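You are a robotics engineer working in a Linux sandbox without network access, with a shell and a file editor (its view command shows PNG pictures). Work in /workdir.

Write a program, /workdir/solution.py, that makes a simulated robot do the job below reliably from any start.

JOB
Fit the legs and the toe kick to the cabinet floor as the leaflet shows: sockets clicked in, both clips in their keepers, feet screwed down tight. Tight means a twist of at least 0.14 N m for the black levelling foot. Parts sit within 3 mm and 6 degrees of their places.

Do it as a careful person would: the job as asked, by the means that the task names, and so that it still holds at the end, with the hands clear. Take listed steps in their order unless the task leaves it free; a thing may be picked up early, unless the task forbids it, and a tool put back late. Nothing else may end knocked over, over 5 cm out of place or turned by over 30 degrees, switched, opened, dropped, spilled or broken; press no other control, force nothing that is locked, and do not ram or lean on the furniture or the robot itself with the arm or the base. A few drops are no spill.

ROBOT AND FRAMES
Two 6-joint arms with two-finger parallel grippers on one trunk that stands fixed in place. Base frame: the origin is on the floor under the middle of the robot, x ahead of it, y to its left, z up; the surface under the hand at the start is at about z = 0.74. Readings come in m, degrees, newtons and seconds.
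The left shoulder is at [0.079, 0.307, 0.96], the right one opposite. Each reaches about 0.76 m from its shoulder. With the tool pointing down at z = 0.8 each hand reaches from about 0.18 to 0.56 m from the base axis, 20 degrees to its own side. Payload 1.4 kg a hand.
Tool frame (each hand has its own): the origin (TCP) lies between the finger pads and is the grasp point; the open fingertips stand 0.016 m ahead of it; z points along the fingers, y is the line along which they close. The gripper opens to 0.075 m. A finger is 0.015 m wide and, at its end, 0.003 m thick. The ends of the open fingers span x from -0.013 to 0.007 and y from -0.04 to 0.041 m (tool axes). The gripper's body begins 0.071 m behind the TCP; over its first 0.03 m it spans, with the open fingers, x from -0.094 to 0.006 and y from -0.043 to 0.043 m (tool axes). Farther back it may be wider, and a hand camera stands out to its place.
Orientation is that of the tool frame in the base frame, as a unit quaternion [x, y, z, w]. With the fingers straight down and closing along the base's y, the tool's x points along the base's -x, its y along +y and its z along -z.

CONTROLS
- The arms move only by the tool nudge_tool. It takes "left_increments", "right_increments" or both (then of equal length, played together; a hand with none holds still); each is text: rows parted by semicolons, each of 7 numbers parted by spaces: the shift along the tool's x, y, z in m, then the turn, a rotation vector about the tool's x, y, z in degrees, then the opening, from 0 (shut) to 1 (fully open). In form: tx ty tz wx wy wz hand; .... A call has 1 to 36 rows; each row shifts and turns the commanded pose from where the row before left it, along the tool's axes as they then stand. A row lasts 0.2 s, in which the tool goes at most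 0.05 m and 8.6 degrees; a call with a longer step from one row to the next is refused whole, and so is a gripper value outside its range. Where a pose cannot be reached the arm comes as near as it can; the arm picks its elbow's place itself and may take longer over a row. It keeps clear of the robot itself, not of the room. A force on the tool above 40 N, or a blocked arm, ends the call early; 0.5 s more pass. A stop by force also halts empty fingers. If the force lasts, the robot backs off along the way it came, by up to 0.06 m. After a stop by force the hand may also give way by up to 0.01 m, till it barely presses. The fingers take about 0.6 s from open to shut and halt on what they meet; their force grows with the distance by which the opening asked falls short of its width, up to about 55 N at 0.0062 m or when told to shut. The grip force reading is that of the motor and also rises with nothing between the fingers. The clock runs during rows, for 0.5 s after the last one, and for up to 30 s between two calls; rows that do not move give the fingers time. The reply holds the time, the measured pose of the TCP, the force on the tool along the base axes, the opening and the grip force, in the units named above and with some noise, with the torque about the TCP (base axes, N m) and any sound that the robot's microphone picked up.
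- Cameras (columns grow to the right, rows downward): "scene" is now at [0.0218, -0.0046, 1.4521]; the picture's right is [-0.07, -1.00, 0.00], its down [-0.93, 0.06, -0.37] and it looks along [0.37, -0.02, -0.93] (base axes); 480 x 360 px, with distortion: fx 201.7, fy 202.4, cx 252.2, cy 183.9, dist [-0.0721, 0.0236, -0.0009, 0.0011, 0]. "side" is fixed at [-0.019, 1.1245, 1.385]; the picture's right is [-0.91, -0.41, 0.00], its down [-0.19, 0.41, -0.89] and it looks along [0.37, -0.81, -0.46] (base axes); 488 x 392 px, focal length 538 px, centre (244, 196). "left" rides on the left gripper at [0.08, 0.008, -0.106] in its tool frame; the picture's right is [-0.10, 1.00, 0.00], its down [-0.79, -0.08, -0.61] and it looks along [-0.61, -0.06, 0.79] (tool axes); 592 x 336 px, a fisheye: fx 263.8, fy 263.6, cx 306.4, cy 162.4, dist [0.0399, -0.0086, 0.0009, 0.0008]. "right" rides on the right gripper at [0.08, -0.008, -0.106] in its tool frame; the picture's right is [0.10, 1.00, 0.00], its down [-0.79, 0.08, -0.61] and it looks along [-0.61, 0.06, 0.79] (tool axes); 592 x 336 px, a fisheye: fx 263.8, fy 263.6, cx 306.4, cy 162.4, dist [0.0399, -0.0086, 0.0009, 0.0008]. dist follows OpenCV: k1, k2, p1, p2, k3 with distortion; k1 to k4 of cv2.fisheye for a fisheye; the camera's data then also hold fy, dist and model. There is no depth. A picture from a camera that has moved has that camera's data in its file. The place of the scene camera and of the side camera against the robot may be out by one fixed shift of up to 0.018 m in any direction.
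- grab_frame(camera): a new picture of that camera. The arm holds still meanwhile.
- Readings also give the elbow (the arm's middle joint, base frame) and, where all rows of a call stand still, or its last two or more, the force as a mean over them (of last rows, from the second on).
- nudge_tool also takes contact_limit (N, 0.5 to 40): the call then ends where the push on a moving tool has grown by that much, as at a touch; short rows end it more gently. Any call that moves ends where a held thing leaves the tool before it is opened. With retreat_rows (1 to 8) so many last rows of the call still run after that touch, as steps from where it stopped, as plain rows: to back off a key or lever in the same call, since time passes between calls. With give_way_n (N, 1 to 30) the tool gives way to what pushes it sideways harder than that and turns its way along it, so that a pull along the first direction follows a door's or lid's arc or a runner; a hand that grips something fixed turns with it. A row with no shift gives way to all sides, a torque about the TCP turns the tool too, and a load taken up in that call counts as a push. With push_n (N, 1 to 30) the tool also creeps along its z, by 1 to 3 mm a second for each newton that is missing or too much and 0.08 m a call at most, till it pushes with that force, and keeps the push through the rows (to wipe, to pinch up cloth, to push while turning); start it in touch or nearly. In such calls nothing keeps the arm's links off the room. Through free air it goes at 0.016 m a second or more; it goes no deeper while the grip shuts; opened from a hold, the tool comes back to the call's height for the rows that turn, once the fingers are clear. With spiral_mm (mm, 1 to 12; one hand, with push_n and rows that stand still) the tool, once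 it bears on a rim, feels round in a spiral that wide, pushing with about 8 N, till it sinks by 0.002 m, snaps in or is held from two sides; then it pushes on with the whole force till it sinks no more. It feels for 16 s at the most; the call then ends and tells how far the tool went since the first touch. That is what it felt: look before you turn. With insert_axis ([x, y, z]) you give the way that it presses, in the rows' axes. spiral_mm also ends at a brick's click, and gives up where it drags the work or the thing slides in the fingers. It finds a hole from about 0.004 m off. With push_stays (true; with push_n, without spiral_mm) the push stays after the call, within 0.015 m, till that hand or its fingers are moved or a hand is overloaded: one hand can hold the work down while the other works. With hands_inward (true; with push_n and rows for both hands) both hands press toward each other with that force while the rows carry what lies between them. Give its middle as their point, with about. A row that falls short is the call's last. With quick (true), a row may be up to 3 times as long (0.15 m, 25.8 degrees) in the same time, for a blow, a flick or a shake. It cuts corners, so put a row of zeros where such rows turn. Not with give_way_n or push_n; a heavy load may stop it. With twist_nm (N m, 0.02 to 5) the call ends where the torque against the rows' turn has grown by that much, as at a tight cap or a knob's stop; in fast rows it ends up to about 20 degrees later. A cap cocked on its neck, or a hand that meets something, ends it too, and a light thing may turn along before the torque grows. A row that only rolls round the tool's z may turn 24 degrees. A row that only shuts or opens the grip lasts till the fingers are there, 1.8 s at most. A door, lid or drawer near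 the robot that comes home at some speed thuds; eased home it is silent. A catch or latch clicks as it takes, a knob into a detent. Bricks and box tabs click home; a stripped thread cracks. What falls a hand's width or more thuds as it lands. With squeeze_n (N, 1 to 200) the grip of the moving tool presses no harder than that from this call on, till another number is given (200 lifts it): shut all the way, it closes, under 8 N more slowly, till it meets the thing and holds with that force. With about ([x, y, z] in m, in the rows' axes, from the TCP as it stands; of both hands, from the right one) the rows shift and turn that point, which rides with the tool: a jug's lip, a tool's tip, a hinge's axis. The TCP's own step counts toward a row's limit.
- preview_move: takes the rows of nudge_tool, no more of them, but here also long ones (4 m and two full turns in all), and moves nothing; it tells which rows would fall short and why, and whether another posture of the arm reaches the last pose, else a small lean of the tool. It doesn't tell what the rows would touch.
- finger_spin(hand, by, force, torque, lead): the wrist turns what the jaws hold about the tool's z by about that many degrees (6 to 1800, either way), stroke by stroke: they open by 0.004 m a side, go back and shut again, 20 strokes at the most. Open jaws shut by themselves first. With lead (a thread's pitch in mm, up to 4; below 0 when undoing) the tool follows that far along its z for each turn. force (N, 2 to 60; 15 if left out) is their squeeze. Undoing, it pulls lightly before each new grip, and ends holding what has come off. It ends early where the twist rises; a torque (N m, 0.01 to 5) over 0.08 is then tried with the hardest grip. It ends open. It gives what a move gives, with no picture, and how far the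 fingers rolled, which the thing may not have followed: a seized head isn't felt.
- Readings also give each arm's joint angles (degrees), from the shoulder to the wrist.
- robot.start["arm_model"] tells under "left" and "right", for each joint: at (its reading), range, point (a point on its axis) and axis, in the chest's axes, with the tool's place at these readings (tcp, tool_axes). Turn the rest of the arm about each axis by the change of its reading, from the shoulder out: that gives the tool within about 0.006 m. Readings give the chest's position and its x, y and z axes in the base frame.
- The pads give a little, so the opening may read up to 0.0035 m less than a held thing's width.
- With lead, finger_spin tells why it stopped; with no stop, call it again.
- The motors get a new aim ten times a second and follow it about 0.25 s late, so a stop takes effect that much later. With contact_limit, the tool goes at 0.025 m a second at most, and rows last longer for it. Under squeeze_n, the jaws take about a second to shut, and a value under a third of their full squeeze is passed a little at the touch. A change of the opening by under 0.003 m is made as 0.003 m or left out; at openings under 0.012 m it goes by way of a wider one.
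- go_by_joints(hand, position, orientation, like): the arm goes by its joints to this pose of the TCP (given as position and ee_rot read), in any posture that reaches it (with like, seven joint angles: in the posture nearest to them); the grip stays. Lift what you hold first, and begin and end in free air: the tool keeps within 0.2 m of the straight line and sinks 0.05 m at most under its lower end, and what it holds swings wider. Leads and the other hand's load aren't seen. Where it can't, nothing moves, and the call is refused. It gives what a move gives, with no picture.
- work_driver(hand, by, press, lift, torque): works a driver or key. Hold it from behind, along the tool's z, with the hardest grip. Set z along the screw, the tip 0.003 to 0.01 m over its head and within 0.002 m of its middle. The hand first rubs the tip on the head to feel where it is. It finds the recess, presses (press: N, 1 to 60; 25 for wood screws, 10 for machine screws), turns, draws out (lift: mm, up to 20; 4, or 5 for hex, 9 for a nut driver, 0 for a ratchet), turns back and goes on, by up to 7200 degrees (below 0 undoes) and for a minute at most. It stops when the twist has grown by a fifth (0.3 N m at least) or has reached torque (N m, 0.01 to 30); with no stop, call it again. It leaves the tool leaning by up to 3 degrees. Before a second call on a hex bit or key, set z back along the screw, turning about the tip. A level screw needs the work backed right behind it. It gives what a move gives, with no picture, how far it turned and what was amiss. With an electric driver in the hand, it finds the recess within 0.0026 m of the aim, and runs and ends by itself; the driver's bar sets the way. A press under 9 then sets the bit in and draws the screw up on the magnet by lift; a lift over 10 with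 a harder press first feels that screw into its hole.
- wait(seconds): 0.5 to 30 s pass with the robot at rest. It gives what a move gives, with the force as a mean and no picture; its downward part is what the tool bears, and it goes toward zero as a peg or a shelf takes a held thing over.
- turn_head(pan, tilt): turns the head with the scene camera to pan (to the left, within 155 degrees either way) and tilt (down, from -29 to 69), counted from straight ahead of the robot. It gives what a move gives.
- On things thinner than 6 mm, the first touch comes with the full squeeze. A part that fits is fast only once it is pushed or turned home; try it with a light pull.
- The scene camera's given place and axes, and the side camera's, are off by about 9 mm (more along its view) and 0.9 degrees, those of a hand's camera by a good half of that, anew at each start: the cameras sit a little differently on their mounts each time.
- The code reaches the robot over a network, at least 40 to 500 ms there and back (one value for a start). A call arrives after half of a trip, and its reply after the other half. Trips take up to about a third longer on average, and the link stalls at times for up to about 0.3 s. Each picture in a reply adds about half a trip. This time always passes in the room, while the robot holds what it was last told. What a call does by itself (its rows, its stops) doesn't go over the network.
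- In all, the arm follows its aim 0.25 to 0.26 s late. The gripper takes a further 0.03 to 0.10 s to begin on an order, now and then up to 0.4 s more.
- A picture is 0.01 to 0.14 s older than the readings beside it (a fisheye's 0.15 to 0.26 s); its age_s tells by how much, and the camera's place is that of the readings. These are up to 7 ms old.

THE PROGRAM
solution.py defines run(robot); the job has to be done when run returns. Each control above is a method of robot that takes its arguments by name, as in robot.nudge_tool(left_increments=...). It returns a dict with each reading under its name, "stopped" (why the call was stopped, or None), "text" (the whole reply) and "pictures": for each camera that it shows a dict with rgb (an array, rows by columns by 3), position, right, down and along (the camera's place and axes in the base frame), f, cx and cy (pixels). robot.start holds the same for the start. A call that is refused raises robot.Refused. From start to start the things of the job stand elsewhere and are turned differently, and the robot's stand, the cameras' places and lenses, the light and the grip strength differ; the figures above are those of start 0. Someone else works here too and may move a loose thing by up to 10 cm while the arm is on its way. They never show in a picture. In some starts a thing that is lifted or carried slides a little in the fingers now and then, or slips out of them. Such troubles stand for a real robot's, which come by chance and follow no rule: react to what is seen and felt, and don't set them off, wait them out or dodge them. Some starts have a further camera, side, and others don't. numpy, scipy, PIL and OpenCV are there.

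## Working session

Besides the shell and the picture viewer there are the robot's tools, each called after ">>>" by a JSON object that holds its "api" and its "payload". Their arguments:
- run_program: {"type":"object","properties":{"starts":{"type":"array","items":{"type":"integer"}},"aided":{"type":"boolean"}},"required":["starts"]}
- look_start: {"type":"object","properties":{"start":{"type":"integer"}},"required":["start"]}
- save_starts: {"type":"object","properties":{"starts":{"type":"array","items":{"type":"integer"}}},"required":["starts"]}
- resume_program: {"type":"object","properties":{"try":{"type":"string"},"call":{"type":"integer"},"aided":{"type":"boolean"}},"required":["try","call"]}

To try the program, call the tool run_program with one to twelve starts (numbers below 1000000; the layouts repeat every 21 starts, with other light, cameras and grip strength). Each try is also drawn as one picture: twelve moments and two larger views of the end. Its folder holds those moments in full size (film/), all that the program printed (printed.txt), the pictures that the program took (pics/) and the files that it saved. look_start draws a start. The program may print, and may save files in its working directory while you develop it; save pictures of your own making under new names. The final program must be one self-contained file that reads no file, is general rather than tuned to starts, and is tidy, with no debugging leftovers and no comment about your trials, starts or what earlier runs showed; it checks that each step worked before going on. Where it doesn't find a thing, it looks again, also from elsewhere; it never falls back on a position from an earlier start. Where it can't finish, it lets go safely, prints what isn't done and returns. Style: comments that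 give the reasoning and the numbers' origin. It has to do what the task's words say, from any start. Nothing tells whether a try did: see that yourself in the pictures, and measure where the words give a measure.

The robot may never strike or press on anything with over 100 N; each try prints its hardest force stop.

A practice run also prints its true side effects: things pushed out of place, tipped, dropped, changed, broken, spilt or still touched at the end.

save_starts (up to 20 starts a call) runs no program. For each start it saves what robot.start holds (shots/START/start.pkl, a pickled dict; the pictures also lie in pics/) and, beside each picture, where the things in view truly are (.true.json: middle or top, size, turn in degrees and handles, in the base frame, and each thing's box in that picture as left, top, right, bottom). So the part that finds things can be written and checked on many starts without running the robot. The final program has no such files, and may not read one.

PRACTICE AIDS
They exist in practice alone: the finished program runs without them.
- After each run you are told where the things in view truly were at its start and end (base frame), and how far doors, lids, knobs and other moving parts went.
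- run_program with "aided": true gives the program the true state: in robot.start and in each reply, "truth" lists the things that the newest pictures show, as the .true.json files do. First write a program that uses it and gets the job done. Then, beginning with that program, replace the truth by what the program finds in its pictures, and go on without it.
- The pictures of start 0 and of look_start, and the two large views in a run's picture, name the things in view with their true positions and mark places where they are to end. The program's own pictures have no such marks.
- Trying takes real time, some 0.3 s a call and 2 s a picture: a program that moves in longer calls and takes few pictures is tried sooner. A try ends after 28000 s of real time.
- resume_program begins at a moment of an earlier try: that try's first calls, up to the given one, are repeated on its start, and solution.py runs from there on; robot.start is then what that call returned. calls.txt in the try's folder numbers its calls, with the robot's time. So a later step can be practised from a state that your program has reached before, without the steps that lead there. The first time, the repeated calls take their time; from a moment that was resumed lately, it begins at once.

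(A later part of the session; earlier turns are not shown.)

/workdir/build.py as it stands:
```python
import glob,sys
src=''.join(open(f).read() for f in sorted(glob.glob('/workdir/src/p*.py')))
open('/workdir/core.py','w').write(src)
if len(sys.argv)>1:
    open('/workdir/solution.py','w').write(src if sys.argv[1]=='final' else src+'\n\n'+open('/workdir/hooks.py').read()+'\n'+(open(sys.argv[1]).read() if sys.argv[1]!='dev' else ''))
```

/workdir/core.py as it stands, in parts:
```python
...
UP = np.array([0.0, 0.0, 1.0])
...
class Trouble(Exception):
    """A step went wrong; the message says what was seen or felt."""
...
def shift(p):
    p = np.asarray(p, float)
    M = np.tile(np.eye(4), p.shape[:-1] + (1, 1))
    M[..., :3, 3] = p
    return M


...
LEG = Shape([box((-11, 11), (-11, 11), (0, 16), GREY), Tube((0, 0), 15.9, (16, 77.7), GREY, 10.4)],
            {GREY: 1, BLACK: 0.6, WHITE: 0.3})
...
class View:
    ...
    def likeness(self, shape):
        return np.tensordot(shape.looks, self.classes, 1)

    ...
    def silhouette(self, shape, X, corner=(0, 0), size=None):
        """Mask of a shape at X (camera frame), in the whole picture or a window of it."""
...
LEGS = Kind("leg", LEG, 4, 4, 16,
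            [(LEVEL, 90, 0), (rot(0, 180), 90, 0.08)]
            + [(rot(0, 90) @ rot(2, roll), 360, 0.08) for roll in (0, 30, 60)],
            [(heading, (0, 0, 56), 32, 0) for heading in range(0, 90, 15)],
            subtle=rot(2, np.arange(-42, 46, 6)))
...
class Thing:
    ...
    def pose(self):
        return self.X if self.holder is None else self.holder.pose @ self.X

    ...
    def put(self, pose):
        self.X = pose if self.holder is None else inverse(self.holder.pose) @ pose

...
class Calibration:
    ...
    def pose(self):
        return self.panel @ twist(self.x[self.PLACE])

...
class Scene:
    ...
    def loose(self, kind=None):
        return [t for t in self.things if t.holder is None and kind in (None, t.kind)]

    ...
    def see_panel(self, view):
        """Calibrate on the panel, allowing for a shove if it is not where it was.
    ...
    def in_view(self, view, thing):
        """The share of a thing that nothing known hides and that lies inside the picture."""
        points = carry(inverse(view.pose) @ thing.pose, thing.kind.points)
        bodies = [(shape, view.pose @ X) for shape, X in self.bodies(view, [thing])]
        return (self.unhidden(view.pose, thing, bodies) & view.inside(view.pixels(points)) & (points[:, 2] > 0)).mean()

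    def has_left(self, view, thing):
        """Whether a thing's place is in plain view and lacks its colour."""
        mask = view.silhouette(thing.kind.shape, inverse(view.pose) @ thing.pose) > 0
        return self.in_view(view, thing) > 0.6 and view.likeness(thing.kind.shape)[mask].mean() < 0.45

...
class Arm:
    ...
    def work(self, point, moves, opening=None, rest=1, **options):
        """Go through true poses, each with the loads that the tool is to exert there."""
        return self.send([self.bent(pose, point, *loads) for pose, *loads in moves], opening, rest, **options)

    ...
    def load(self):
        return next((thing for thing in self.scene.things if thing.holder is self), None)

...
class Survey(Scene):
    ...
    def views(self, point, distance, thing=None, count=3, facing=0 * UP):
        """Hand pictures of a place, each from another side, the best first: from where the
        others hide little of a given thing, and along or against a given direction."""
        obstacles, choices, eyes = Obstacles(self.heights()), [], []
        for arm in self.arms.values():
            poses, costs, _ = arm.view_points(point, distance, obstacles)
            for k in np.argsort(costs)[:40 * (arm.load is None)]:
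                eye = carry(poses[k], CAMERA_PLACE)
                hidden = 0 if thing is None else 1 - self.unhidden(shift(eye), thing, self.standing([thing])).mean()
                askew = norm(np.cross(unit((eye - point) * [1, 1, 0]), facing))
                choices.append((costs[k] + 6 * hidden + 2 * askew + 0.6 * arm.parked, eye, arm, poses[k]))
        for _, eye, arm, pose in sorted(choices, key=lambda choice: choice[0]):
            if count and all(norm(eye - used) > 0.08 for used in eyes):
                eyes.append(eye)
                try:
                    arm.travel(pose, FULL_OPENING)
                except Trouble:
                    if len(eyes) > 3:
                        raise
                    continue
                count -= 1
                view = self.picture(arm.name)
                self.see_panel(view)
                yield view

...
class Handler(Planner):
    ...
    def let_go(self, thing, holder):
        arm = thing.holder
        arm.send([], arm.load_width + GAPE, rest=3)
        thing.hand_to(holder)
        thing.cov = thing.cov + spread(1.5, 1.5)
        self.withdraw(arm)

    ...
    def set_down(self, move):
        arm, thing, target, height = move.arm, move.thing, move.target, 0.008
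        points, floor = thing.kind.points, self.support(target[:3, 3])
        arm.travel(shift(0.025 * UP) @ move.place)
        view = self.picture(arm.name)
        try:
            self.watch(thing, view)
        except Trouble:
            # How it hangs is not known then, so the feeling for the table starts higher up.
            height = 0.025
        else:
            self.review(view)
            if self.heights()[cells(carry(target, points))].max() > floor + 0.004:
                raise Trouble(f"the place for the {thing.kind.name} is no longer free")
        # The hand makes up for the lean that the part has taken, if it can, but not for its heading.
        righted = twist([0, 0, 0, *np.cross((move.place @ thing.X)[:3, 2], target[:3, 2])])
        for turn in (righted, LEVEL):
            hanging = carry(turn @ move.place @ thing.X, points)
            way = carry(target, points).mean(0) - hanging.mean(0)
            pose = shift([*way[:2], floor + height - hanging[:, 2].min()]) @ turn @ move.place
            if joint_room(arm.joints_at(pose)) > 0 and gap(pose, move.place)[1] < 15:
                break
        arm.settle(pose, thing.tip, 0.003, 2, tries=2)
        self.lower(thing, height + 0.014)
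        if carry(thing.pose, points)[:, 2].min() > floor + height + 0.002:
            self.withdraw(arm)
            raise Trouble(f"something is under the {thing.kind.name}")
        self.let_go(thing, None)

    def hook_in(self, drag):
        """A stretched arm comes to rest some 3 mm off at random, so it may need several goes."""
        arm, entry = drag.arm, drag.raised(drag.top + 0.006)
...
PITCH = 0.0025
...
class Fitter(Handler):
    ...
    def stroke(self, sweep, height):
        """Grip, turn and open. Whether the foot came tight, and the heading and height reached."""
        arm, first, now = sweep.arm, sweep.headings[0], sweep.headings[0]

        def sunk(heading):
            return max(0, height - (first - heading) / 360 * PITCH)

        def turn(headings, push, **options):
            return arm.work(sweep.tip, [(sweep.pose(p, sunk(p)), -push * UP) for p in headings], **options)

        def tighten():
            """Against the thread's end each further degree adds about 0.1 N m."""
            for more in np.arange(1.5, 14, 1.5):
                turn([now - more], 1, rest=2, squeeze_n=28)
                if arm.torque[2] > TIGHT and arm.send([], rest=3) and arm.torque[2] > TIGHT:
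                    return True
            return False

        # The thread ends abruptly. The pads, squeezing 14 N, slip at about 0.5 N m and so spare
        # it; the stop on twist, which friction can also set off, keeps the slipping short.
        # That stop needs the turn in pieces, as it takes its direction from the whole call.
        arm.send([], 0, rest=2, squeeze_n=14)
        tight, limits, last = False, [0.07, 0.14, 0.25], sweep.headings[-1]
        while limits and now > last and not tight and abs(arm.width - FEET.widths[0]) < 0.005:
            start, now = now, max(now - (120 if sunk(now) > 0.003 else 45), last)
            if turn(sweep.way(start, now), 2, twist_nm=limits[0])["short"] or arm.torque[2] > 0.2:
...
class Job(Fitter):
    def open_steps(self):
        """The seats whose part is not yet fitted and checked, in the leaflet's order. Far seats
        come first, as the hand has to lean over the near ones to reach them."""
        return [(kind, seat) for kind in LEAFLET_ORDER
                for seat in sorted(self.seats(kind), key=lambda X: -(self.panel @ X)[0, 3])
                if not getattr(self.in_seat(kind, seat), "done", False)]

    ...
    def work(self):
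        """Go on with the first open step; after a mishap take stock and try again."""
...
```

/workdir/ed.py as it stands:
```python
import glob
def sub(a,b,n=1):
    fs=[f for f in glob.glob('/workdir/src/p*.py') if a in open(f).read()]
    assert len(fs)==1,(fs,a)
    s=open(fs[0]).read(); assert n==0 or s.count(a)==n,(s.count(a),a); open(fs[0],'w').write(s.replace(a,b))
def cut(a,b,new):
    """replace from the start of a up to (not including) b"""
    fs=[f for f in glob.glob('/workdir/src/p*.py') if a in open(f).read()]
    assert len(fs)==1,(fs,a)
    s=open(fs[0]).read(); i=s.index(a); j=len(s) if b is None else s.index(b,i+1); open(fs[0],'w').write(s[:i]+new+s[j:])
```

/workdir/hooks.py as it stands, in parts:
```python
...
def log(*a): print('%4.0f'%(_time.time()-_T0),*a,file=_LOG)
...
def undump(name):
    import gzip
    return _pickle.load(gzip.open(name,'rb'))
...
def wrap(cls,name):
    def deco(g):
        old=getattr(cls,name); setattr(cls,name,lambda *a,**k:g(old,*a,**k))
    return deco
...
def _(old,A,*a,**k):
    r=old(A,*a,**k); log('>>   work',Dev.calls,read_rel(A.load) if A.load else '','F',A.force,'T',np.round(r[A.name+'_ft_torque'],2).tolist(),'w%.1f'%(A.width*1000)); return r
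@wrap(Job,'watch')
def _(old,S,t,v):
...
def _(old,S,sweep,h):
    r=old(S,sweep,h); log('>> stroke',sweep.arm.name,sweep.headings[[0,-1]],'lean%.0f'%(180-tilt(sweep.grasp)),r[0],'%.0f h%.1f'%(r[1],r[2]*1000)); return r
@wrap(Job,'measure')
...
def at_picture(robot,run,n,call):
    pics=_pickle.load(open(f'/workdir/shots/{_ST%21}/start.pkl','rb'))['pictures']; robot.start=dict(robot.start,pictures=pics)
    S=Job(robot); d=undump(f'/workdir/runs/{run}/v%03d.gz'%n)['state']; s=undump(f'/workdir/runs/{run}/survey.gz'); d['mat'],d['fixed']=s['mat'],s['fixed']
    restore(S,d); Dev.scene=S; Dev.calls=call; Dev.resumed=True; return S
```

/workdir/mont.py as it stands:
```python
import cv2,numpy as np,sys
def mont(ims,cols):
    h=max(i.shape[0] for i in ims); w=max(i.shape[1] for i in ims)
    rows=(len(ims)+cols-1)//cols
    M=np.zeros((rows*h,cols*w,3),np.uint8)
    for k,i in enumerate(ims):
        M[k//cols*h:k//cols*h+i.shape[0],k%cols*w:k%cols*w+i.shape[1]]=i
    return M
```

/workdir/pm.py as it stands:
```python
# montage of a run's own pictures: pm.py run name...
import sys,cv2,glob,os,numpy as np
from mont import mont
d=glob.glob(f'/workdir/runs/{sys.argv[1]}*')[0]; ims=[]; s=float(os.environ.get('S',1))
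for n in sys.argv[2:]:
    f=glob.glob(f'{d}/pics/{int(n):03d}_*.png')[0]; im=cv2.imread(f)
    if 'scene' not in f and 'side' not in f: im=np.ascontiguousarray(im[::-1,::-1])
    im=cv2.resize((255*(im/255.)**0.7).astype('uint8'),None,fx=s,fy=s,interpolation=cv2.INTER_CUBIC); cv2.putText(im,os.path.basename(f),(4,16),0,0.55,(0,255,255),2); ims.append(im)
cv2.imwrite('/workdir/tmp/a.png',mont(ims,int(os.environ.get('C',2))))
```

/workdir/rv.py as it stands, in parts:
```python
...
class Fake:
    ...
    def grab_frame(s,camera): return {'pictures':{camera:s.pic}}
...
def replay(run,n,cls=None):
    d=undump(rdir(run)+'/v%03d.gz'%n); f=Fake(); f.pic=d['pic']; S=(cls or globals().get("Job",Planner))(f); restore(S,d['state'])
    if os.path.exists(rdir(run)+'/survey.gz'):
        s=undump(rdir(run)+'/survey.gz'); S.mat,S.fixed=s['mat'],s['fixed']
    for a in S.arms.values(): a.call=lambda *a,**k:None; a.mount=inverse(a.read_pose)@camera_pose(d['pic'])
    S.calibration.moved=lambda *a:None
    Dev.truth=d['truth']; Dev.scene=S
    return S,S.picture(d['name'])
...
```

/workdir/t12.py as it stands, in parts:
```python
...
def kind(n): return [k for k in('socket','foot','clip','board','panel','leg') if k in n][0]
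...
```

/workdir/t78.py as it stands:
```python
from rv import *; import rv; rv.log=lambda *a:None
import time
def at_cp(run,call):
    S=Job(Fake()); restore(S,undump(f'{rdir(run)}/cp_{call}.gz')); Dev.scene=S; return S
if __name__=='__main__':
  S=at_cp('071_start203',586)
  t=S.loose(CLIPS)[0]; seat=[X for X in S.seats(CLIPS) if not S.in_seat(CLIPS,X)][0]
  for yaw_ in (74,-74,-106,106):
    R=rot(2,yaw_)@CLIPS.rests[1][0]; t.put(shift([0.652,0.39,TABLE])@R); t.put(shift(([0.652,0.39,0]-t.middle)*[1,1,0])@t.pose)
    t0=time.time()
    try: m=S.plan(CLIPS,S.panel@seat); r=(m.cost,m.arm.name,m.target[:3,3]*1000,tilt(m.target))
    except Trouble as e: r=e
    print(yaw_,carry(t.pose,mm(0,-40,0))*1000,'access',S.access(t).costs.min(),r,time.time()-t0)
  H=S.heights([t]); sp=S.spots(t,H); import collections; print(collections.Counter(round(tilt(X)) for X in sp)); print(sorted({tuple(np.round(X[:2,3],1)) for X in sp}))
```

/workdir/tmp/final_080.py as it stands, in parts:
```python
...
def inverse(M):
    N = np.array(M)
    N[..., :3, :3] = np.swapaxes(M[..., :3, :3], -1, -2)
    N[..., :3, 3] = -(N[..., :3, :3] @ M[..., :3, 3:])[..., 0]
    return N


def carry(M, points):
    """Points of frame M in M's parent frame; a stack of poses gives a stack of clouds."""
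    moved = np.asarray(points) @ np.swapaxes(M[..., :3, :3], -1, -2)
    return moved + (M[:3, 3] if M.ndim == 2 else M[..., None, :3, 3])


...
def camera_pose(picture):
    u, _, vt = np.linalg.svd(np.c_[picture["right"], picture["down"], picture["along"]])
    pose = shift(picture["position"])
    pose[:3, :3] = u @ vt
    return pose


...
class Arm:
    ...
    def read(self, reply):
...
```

View /workdir/runs/081_start253/film.png

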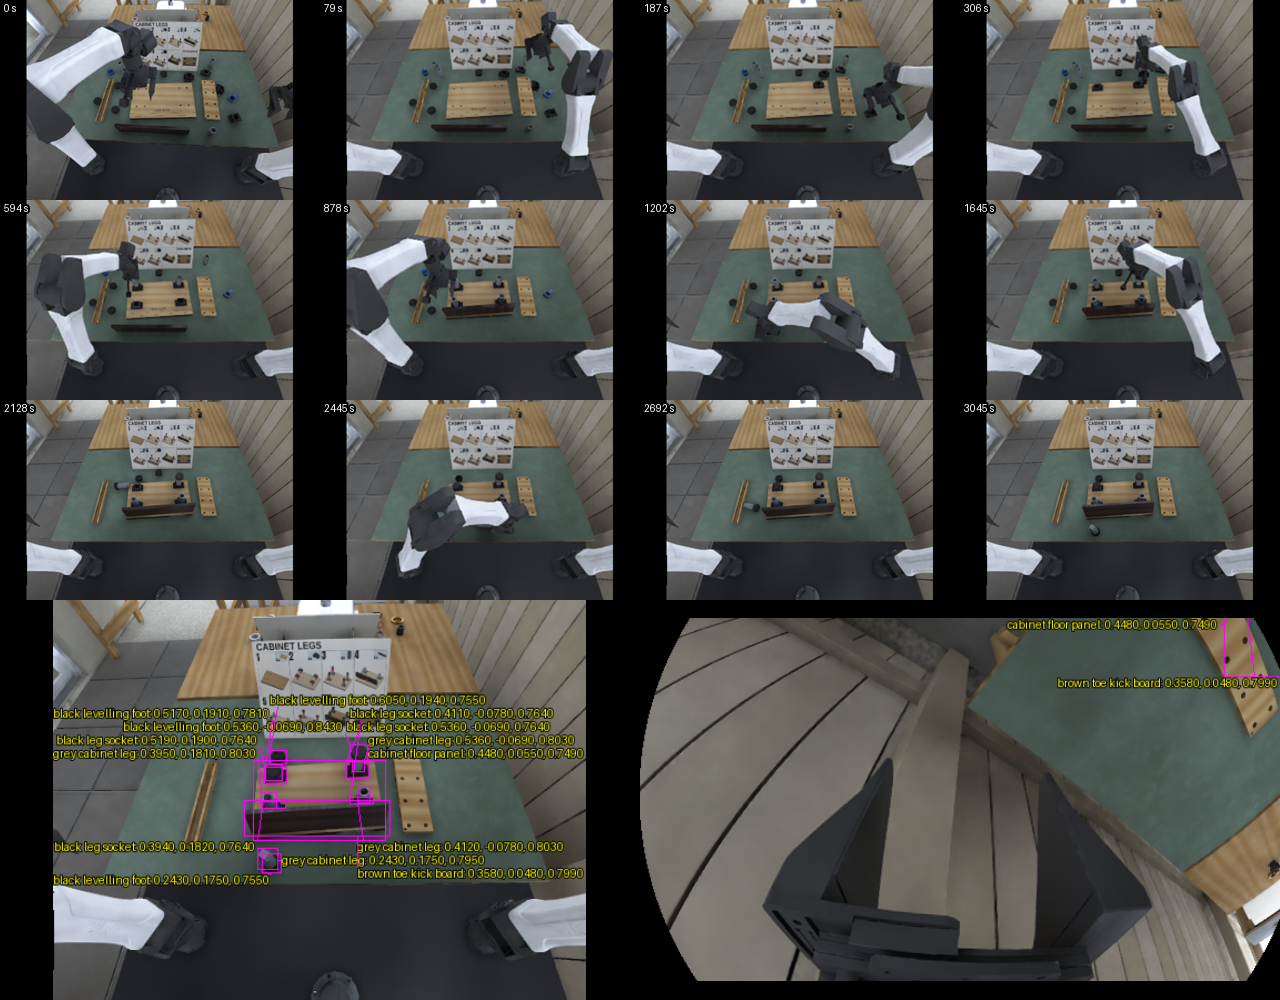

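```bash
cd /workdir && C=3 S=0.75 python3 pm.py 081_start253 859 862 874 879 890 902 912 922 934 947 980 996; awk '$1>=800 && $1<=930' runs/081_start253/calls.txt | sed 's/ s nudge_tool//; s/ s wait/ W/; s/ s grab_frame/ PIC/' | tr '\n' ';'
```

```text
800 1686.3 PIC;801 1688.5;802 1690.2;803 1692.0;804 1693.8;805 1695.6;806 1703.2;807 1704.2;808 1706.2;809 1707.9;810 1713.0;811 1714.3 W;812 1714.6 PIC;813 1716.8;814 1718.6;815 1720.3;816 1721.6 W;817 1721.8 PIC;818 1725.3;819 1729.9;820 1734.1;821 1736.9;822 1744.3;823 1746.1;824 1747.8;825 1749.6;826 1750.8 W;827 1751.1 PIC;828 1753.3;829 1755.1;830 1757.6;831 1762.2;832 1766.3;833 1768.8;834 1776.2;835 1777.9;836 1779.8;837 1781.5;838 1782.8 W;839 1783.0 PIC;840 1785.3;841 1787.7;842 1792.2;843 1796.4;844 1798.8;845 1806.2;846 1808.0;847 1809.9;848 1811.1 W;849 1811.3 PIC;850 1814.2;851 1819.5;852 1823.7;853 1826.6;854 1834.0;855 1835.7;856 1837.5;857 1838.8 W;858 1839.0 PIC;859 1841.2;860 1843.0;861 1845.4;862 1851.9;863 1856.1;864 1858.5;865 1865.8;866 1867.7;867 1869.5;868 1871.2;869 1872.5 W;870 1872.7 PIC;871 1874.9;872 1877.2;873 1880.2;874 1882.8;875 1885.3;876 1887.9;877 1890.4;878 1892.8;879 1900.2;880 1902.1;881 1903.8;882 1905.1 W;883 1905.4 PIC;884 1908.1;885 1910.7;886 1913.4;887 1914.7;888 1916.1;889 1917.4;890 1918.8;891 1920.1;892 1921.5;893 1922.9;894 1924.3;895 1925.6;896 1927.1;897 1929.6;898 1932.3;899 1933.7;900 1935.0;901 1936.5;902 1937.8;903 1939.3;904 1940.6;905 1942.0;906 1943.4;907 1944.7;908 1945.7;909 1947.5;910 1953.7;911 1955.4;912 1957.2;913 1959.0;914 1960.2 W;915 1960.4 PIC;916 1966.1;917 1967.8;918 1969.2;919 1971.0;920 1972.7;921 1977.5;922 1979.3;923 1980.6;924 1985.4;925 1987.2;926 1988.5;927 1993.7;928 1994.0 PIC;929 1999.5;930 2000.7 W;
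```

View /workdir/tmp/a.png

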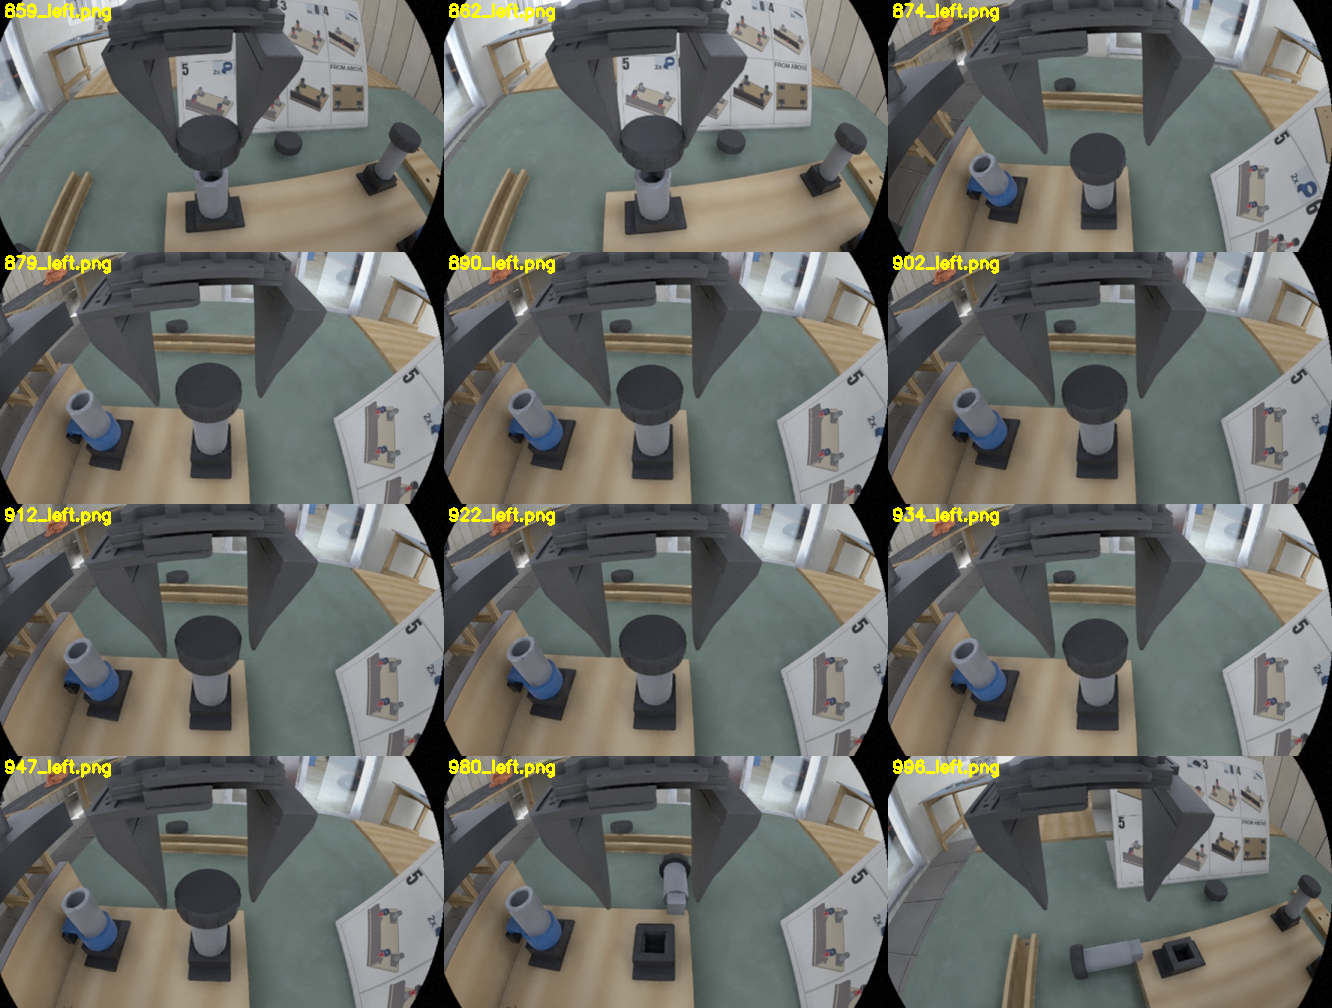

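```bash
cd /workdir && cat > zz.py <<'E'
import sys,cv2,glob,numpy as np,json
from mont import mont
d=glob.glob(f'/workdir/runs/{sys.argv[1]}*')[0]; x,y,w,h=map(int,sys.argv[2].split(',')); ims=[]
for n in sys.argv[3:]:
    f=glob.glob(f'{d}/pics/{int(n):03d}_*.png')[0]; im=cv2.imread(f)[::-1,::-1][y:y+h,x:x+w]; print(n,json.load(open(f[:-3]+'json'))['position'])
    im=cv2.resize((255*(im/255.)**0.55).astype('uint8'),None,fx=2.4,fy=2.4,interpolation=cv2.INTER_CUBIC); cv2.putText(im,n,(4,16),0,0.55,(0,255,255),2); ims.append(im)
cv2.imwrite('/workdir/tmp/a.png',mont(ims,4))
E
python3 zz.py 081_start253 215,125,130,190 879 890 902 912 922 934 947 980; sed -n '/^LEG = /,/^CLIP/p' src/p2_shapes.py; sed -n '/^SOCKET = /,/^LEG/p' src/p2_shapes.py
```

```text
879 [0.5304, 0.0952, 0.9641]
890 [0.5319, 0.0958, 0.963]
902 [0.5311, 0.0938, 0.9622]
912 [0.5301, 0.0946, 0.9589]
922 [0.5306, 0.0949, 0.9572]
934 [0.5302, 0.0947, 0.9589]
947 [0.5305, 0.0948, 0.9561]
980 [0.5311, 0.0944, 0.9547]
LEG = Shape([box((-11, 11), (-11, 11), (0, 16), GREY), Tube((0, 0), 15.9, (16, 77.7), GREY, 10.4)],
            {GREY: 1, BLACK: 0.6, WHITE: 0.3})
FOOT = Shape([Tube((0, 0), 9.3, (0, 17.5), BLACK), Tube((0, 0), 23.3, (17.5, 31.3), BLACK)], DARK)
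CLIP = Shape([Tube((0, 0), 21.3, (0, 20), BLUE, 16.5), box((-10.2, 10.2), (-42.8, -18), (15.5, 20), BLUE),
SOCKET = Shape([box((-34.8, 34.8), (-21.8, 21.8), (0, 4.5), BLACK)]
               + [box(*sides[::order], (4.5, 22), BLACK) for order in (1, -1)
                  for sides in (((-21, 21), (13.2, 21)), ((-21, 21), (-21, -13.2)))]
               + [Tube((x, 0), 4, (-7, 0), BLACK) for x in (-24, 24)]
               + [Ball((x, 0, -7), 4, BLACK) for x in (-24, 24)], DARK)
LEG = Shape([box((-11, 11), (-11, 11), (0, 16), GREY), Tube((0, 0), 15.9, (16, 77.7), GREY, 10.4)],
```

View /workdir/tmp/a.png

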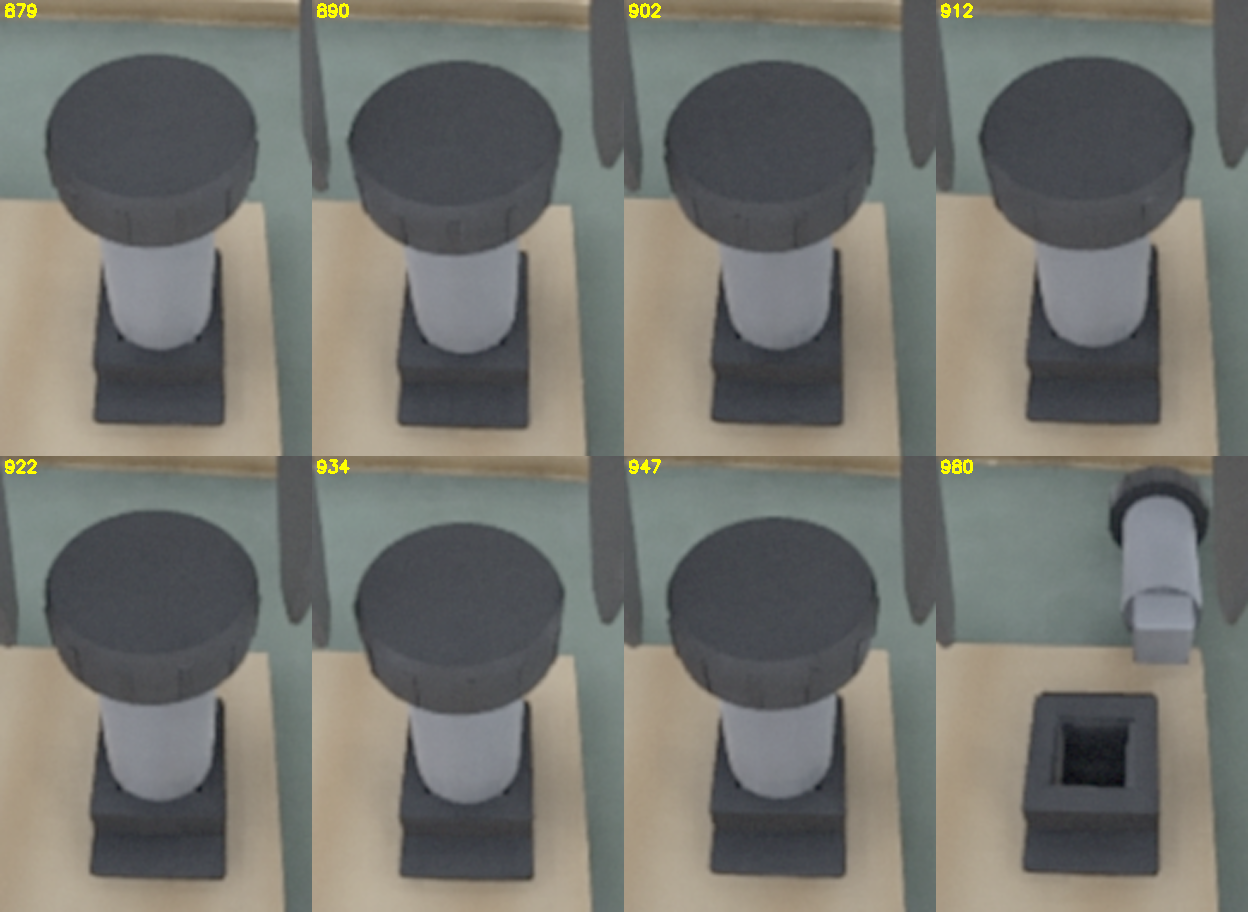

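```bash
cd /workdir && cat > solution.py <<'E'
def run(robot):
    s=robot.start
    print({k:s[k] for k in s if k.startswith('left_') and 'elbow' not in k}); print(s['text'][:300].split('left_position')[0]); print([l for l in s['text'].split('\n') if not l.startswith(('t:','left_','right_','chest','head'))])
    r=robot.grab_frame(camera='left')
    for t in r.get('truth',[]):
        if abs(t['centre'][0]-0.52)<0.06 and t['centre'][1]>0.15: print(t['name'],t['centre'],t['yaw'],t.get('tilt'))
E
```

```text
(no output)
```

>>> {"api": "resume_program", "payload": {"try": "081_start253", "call": 895, "aided": true}}

```text
start 253: the program ran to its end; ended at 1926 s after 1 calls; force stops 0; side effects: plinth foot0 is still touched; picture: runs/082_start253/film.png
truly, at the start (base frame, m): cabinet floor panel middle [0.448, 0.055, 0.749], turned -86.0 degrees; grey cabinet leg middle [0.625, 0.315, 0.779], turned 93.0 degrees; grey cabinet leg middle [0.684, 0.356, 0.779], turned -36.0 degrees; grey cabinet leg middle [0.249, -0.212, 0.779], turned 28.0 degrees; grey cabinet leg middle [0.732, -0.266, 0.779], turned -26.0 degrees; blue toe kick clip middle [0.666, 0.449, 0.75], turned 136.0 degrees; blue toe kick clip middle [0.479, -0.377, 0.75], turned 39.0 degrees; brown toe kick board middle [0.255, 0.093, 0.782], turned -90.0 degrees; black leg socket middle [0.343, -0.361, 0.756], turned 103.0 degrees; black levelling foot middle [0.536, 0.352, 0.755], turned -11.0 degrees; black leg socket middle [0.536, -0.304, 0.756], turned 176.0 degrees; black levelling foot middle [0.364, 0.329, 0.755], turned 173.0 degrees; black leg socket middle [0.629, -0.11, 0.756], turned -97.0 degrees; black levelling foot middle [0.639, 0.06, 0.755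], turned 21.0 degrees; black leg socket middle [0.663, -0.225, 0.756], turned 75.0 degrees; black levelling foot middle [0.417, 0.456, 0.757], turned -26.0 degrees
truly, at the end (base frame, m): cabinet floor panel middle [0.448, 0.055, 0.749], turned -86.0 degrees; grey cabinet leg middle [0.519, 0.19, 0.811], turned 91.0 degrees; grey cabinet leg middle [0.412, -0.078, 0.803], turned -86.0 degrees; grey cabinet leg middle [0.536, -0.069, 0.803], turned 93.0 degrees; grey cabinet leg middle [0.394, 0.182, 0.803], turned 94.0 degrees; blue toe kick clip middle [0.382, 0.181, 0.79], turned -84.0 degrees; blue toe kick clip middle [0.402, -0.079, 0.79], turned -84.0 degrees; brown toe kick board middle [0.354, 0.047, 0.8], turned -86.0 degrees; black leg socket middle [0.519, 0.19, 0.764], turned 94.0 degrees; black levelling foot middle [0.519, 0.19, 0.85], turned -97.0 degrees; black leg socket middle [0.536, -0.069, 0.764], turned -86.0 degrees; black levelling foot middle [0.536, -0.069, 0.843], turned 42.0 degrees; black leg socket middle [0.411, -0.078, 0.764], turned -86.0 degrees; black levelling foot middle [0.639, 0.06, 0.755], turned 21.0 degrees; black leg socket middle [0.394, 0.182, 0.764], turned 94.0 degrees; black levelling foot middle [0.417, 0.456, 0.757], turned -26.0 degrees
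{'left_position': [0.5176, 0.1931, 0.8697], 'left_ee_rot': [-0.04, 0.998, -0.007, 0.054], 'left_force': [-1.3, -0.8, -1.3], 'left_mean force': [0.76, -1.63, -0.74], 'left_ft_torque': [-0.07, 0.06, 0.28], 'left_gripper_width': 0.0462, 'left_grasp_force': 26.6, 'left_joint angles': [11.9, 54.2, 0.0, 49.9, 69.9, 90.8, 16.4]}
t: 1925.6

["left joints allow a turn about the tool's z of: [130.0, -100.0]"]
grey cabinet leg [0.519, 0.19, 0.811] 91.0 0
black leg socket [0.519, 0.19, 0.764] 94.0 0
black levelling foot [0.519, 0.19, 0.85] -97.0 0
```

```bash
cd /workdir && cp tmp/final_080.py solution.py && cat > t93.py <<'E'
from t78 import *
import json,re
j=json.load(open('runs/081_start253/pics/947_left.json')); print('tcp at 947',carry(camera_pose(j)@inverse(camera_pose(dict(position=[.08,.008,-.106],right=[-.1,1,0],down=[-.79,-.08,-.61],along=[-.61,-.06,.79]))),[0,0,0]))
rows=[]
for d in sorted(glob.glob('runs/07[79]_*')):
    L=open(d+'/log.txt').read()
    pics=re.findall(r'>> measure (\d+) .*\n(?:(?!picture).*\n){0,12}?.*>> stroke',L)
    out=[]
    for n in pics[::3]:
        v=undump(f'{d}/v{int(n):03d}.gz'); a=v['state']['arms'][v['name']]
        e=(a['aim']-a['read_pose'])[:3,3]*1000; out.append('%s%.0f,%.0f,%.0f(e%.0f)'%(v['name'][0],*e,a['joints'][2])); rows.append([*e,a['joints'][2]])
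    print(d[-3:],' '.join(out))
rows=np.array(rows); print(rows.mean(0),rows.std(0),rows.min(0),rows.max(0))
E
python3 t93.py | cut -c1-260; grep -h "call .*nudge_tool" runs/079_start23[4-6]/log.txt | sed 's/^ *[0-9]* *call [0-9]* //; s/[0-9.]\+/N/g' | cut -c1-260 | sort | uniq -c | sort -rn | head
```

```text
tcp at 947 [0.5 0.2 0.9]
218 r-1,4,-2(e52) r1,3,-2(e58) l1,-1,1(e67) l-0,-5,3(e73) r5,-0,-3(e105) r1,-2,-3(e109) r2,-2,-1(e110) l5,4,-4(e120)
219 r5,2,10(e42) r2,0,3(e47) l1,2,-2(e72) l-1,1,-6(e71) r0,0,-5(e102) r-1,7,-3(e102)
220 r4,-0,1(e45) l-1,-0,-3(e86) l-1,1,-5(e86) r-1,3,2(e64) r-1,4,-0(e72)
221 l1,-3,-1(e62) l1,-1,-1(e68) r-5,1,-0(e49) r-3,0,0(e59) l2,4,-3(e112) l2,4,-4(e117) r4,-2,-3(e100) r1,-1,-2(e105) r2,0,-2(e106)
222 l-3,2,-6(e38) l1,2,-3(e48) l2,2,-5(e49) r-0,1,3(e72) r-1,2,4(e74) l2,-0,-1(e106) l0,-0,-1(e107) r4,-3,-3(e121) r3,-4,-3(e121)
223 l-1,-2,-1(e78) l-4,-2,-0(e84) l-3,-3,-1(e84) r-1,3,4(e68) r-1,6,8(e69)
224 l0,3,5(e60) l0,4,4(e69) r-1,0,-1(e41) r1,2,1(e51) l3,2,-1(e118) l2,3,-2(e118) l7,-1,-3(e78) l5,-0,-2(e83)
225 l-1,-1,-2(e34) l1,-0,-1(e45) r3,2,-1(e44) r4,1,-0(e52) l3,4,-4(e100) l3,3,-4(e105) l5,3,-3(e106) r5,-0,-4(e92) r5,-2,-4(e93)
234 l-2,2,-2(e36) l1,-1,-2(e46) r5,2,2(e49) r4,2,-1(e51) l5,4,-0(e97) l5,5,-0(e98) r1,-2,-5(e91) r-1,-3,-3(e91)
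235 l2,-2,-0(e49) r-5,7,2(e50) r-5,7,1(e50) l3,8,-11(e72) l2,9,-10(e73) r-4,3,2(e107) r-0,6,-2(e108)
236 r-2,2,8(e35) r-1,2,0(e46) l-0,1,-2(e82) l-0,2,-3(e87) l2,1,-4(e88) r0,1,2(e62) r0,2,2(e63)
237 r3,1,2(e52) l-2,0,-3(e52) l-1,0,-5(e59) r6,-2,-2(e81) r5,-3,-2(e86) r7,-3,-4(e87) l1,5,-6(e112) l0,4,-7(e112)
238 r5,2,1(e48) r6,1,6(e51) l1,-0,-1(e47) r1,-4,-2(e95) r-2,-2,-2(e101) r-2,-2,-1(e102) l2,1,1(e72) l3,2,2(e72)
239 r0,-1,-2(e51) r4,-1,-1(e59) l2,0,1(e66) l1,-5,4(e74) r5,-2,-3(e104) r2,-2,-5(e109) l3,1,-5(e116) l2,2,-5(e120)
240 r-2,6,3(e38) r3,1,2(e47) l0,3,-3(e70) l-0,2,-1(e71) r0,-2,-5(e102) r-0,8,-1(e102)
241 l2,-1,0(e51) l-2,-1,-1(e86) l-2,0,-4(e87) r4,-1,1(e71) r3,1,-4(e71)
[ 1.2  1.  -1.2 76.9] [ 2.6  2.8  3.3 24.8] [ -4.6  -5.2 -10.7  33.6] [  7.    8.9  10.3 120.8]
     23 nudge_tool {'twist_nm': N} stopped in row N (left hand): the torque grew by the amount asked; the commanded pose is now the measured one
     12 nudge_tool {} heard: snap
      7 nudge_tool {'twist_nm': N} stopped in row N (right hand): the torque grew by the amount asked; the commanded pose is now the measured one
      2 nudge_tool {} stopped in row N (left hand): the held thing left the tool; the commanded pose is now the measured one
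      1 nudge_tool {} the left forearm leant on something, up to N N
      1 nudge_tool {} stopped in row N (right hand): the held thing left the tool; the commanded pose is now the measured one
      1 nudge_tool {} right hand out of reach, approached as far as the arm can: row N (row N: the arm can't take that pose from this posture; short by N m and N degrees)
      1 nudge_tool {} right hand out of reach, approached as far as the arm can: row N (row N: joint N at its end (N is at the shoulder); short by N m and N degrees)
```

```bash
cd /workdir && cat > ed36.py <<'E'
from ed import *
sub('''        arm, first, now = sweep.arm, sweep.headings[0], sweep.headings[0]

        def sunk(heading):
            return max(0, height - (first - heading) / 360 * PITCH)

        def turn(headings, push, **options):
            return arm.work(sweep.tip, [(sweep.pose(p, sunk(p)), -push * UP) for p in headings], **options)
''','''        arm, first, now = sweep.arm, sweep.headings[0], sweep.headings[0]
        # The leg stands loose in its socket; lifted halfway, a twist throws it out. So the hand
        # bears down by as much as its aim lies above it, and more if it still rises.
        lowered = least = max((arm.aim - arm.read_pose)[2, 3] - 0.002, 0)
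        gripped_at = carry(arm.pose, sweep.tip)[2] - height

        def sunk(heading):
            return max(0, height - (first - heading) / 360 * PITCH)

        def turn(headings, push, **options):
            nonlocal lowered
            reply = arm.work(sweep.tip, [(sweep.pose(p, sunk(p) - lowered), -push * UP) for p in headings], **options)
            risen = carry(arm.pose, sweep.tip)[2] - gripped_at - sunk(headings[-1])
            lowered = max(lowered, least + 1.5 * (risen - 0.001))
            return reply
''')
sub('''            raise Trouble(f"something is under the {thing.kind.name}")
        self.let_go(thing, None)
''','''            raise Trouble(f"something is under the {thing.kind.name}")
        self.let_go(thing, None)
        # The pressing hand reads deeper than it is.
        thing.put(shift(self.sunk(thing.kind, thing.pose) * UP) @ thing.pose)
''')
sub('''                for arm in self.arms.values():
                    arm.mishaps.clear()
''','''                for arm in self.arms.values():
                    arm.mishaps.clear()
            elif setbacks % 3 == 2:
                # What is believed of the parts may be at fault, so they get a close look anew.
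                for thing in self.loose(self.open_steps()[0][0]):
                    thing.seen_from = 1
''')
E
python3 ed36.py && python3 build.py && python3 lint.py 130 && cat > t94.py <<'E'
from t78 import *
import re
vals=[]
for d in sorted(glob.glob('runs/0[67]*')):
    if not os.path.exists(d+'/log.txt') or not os.path.exists(d+'/survey.gz'): continue
    out=[]
    for n in re.findall(r'picture (\d+) scene',open(d+'/log.txt').read())[1:]:
        try: S,v=replay(d[5:],int(n))
        except Exception as e: print(d,n,repr(e)[:60]); continue
        legs=[t for t in S.things if t.kind is LEGS and t.holder is S.calibration]
        if not legs: continue
        S.see_panel(v)
        for t in legs:
            mask=v.silhouette(LEG,inverse(v.pose)@t.pose)>0; out.append('%.1f/%.2f%s'%(S.in_view(v,t),v.likeness(LEG)[mask].mean(),'!'*int(S.has_left(v,t))))
    if out: print(d[5:],' '.join(out[:14]))
E
timeout 500 python3 t94.py | cut -c1-200
```

```text
unbound []
unused ['_']
no such attr []
long [] lines 2843
068_start170 0.5/0.52 0.9/0.63 0.9/0.69 0.9/0.69 0.6/0.49 0.9/0.61 0.9/0.71 0.9/0.68
068_start171 0.8/0.35! 0.9/0.65 0.9/0.72 0.8/0.31! 0.2/0.47 0.6/0.63 0.5/0.67 0.6/0.51
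068_start182 0.6/0.52 0.5/0.48 0.9/0.67 0.9/0.67
068_start188 0.5/0.53 0.6/0.48 0.9/0.67 0.9/0.69
069_start175 0.9/0.63 0.9/0.73 0.6/0.52 0.8/0.34! 0.9/0.66 0.9/0.71 0.6/0.55 0.8/0.37! 0.9/0.65 0.9/0.73 0.6/0.51 0.8/0.38! 0.9/0.66 0.9/0.73
069_start176 0.9/0.42! 0.9/0.72 0.9/0.74 0.9/0.51 0.6/0.52 0.9/0.72 0.9/0.76 0.9/0.50 0.6/0.53 0.9/0.73 0.9/0.76 0.9/0.46 0.6/0.53 0.9/0.73
069_start177 0.9/0.77 0.9/0.76 0.9/0.64 0.9/0.61 0.9/0.77 0.9/0.65 0.9/0.62 0.9/0.76 0.9/0.65 0.9/0.62 0.9/0.75 0.9/0.64 0.9/0.62 0.9/0.73
069_start178 0.9/0.75 0.9/0.70 0.5/0.39 0.6/0.50 0.9/0.76 0.9/0.72 0.5/0.48 0.6/0.52 0.5/0.68 0.6/0.61 0.2/0.43 0.6/0.50
069_start179 0.9/0.75 0.9/0.74 0.9/0.64
069_start181 0.9/0.73 0.9/0.71 0.9/0.71 0.9/0.64 0.9/0.72 0.9/0.72 0.9/0.64 0.9/0.72 0.9/0.72 0.9/0.64 0.9/0.72 0.9/0.72 0.9/0.64 0.9/0.72
069_start194 0.5/0.67 0.9/0.76 0.5/0.46 0.6/0.49 0.5/0.67 0.9/0.77 0.5/0.46 0.6/0.59 0.5/0.67 0.6/0.70 0.2/0.44 0.6/0.62 0.5/0.66 0.6/0.71
071_start206 0.6/0.65 0.2/0.52 0.5/0.65 0.6/0.46 0.6/0.62 0.2/0.50 0.5/0.62 0.6/0.46 0.6/0.65 0.2/0.51 0.5/0.65 0.6/0.46 0.6/0.63 0.2/0.49
072_start210 0.9/0.70 0.6/0.68 0.6/0.48 0.6/0.51
072_start215 0.9/0.22! 0.5/0.66 0.5/0.32 0.6/0.35 0.9/0.16! 0.5/0.12 0.6/0.57 0.6/0.66 0.9/0.15! 0.5/0.10 0.6/0.56 0.6/0.66 0.9/0.16! 0.5/0.12
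077_start220 0.6/0.52 0.9/0.78 0.9/0.76 0.6/0.46
077_start222 0.2/0.51 0.5/0.41 0.9/0.60 0.9/0.56
079_start234 0.6/0.43 0.9/0.71 0.9/0.73 0.8/0.44! 0.3/0.43 0.6/0.68 0.5/0.63 0.6/0.51
079_start236 0.9/0.77 0.9/0.71 0.7/0.43! 0.7/0.38! 0.9/0.74 0.9/0.72 0.7/0.49 0.7/0.39!
079_start238 0.5/0.61 0.6/0.71 0.6/0.44 0.6/0.43!
```

```bash
cd /workdir && python3 - <<'E'
s=open('hooks.py').read()
s=s.replace("""'w%.1f'%(A.width*1000)); return r
@wrap(Job,'watch')""","""'w%.1f'%(A.width*1000),'z%.1f'%(carry(A.pose,a[0])[2]*1000)); return r
@wrap(Job,'watch')""")
s=s.replace("""    r=old(S,sweep,h); log('>> stroke'""","""    A=sweep.arm; log('>> begin z%.1f h%.1f lead%.1f'%(carry(A.pose,sweep.tip)[2]*1000,h*1000,(A.aim-A.read_pose)[2,3]*1000))
    r=old(S,sweep,h); log('>> stroke'""")
open('hooks.py','w').write(s)
E
python3 build.py dev && cp -r src src_083
```

```text
(no output)
```

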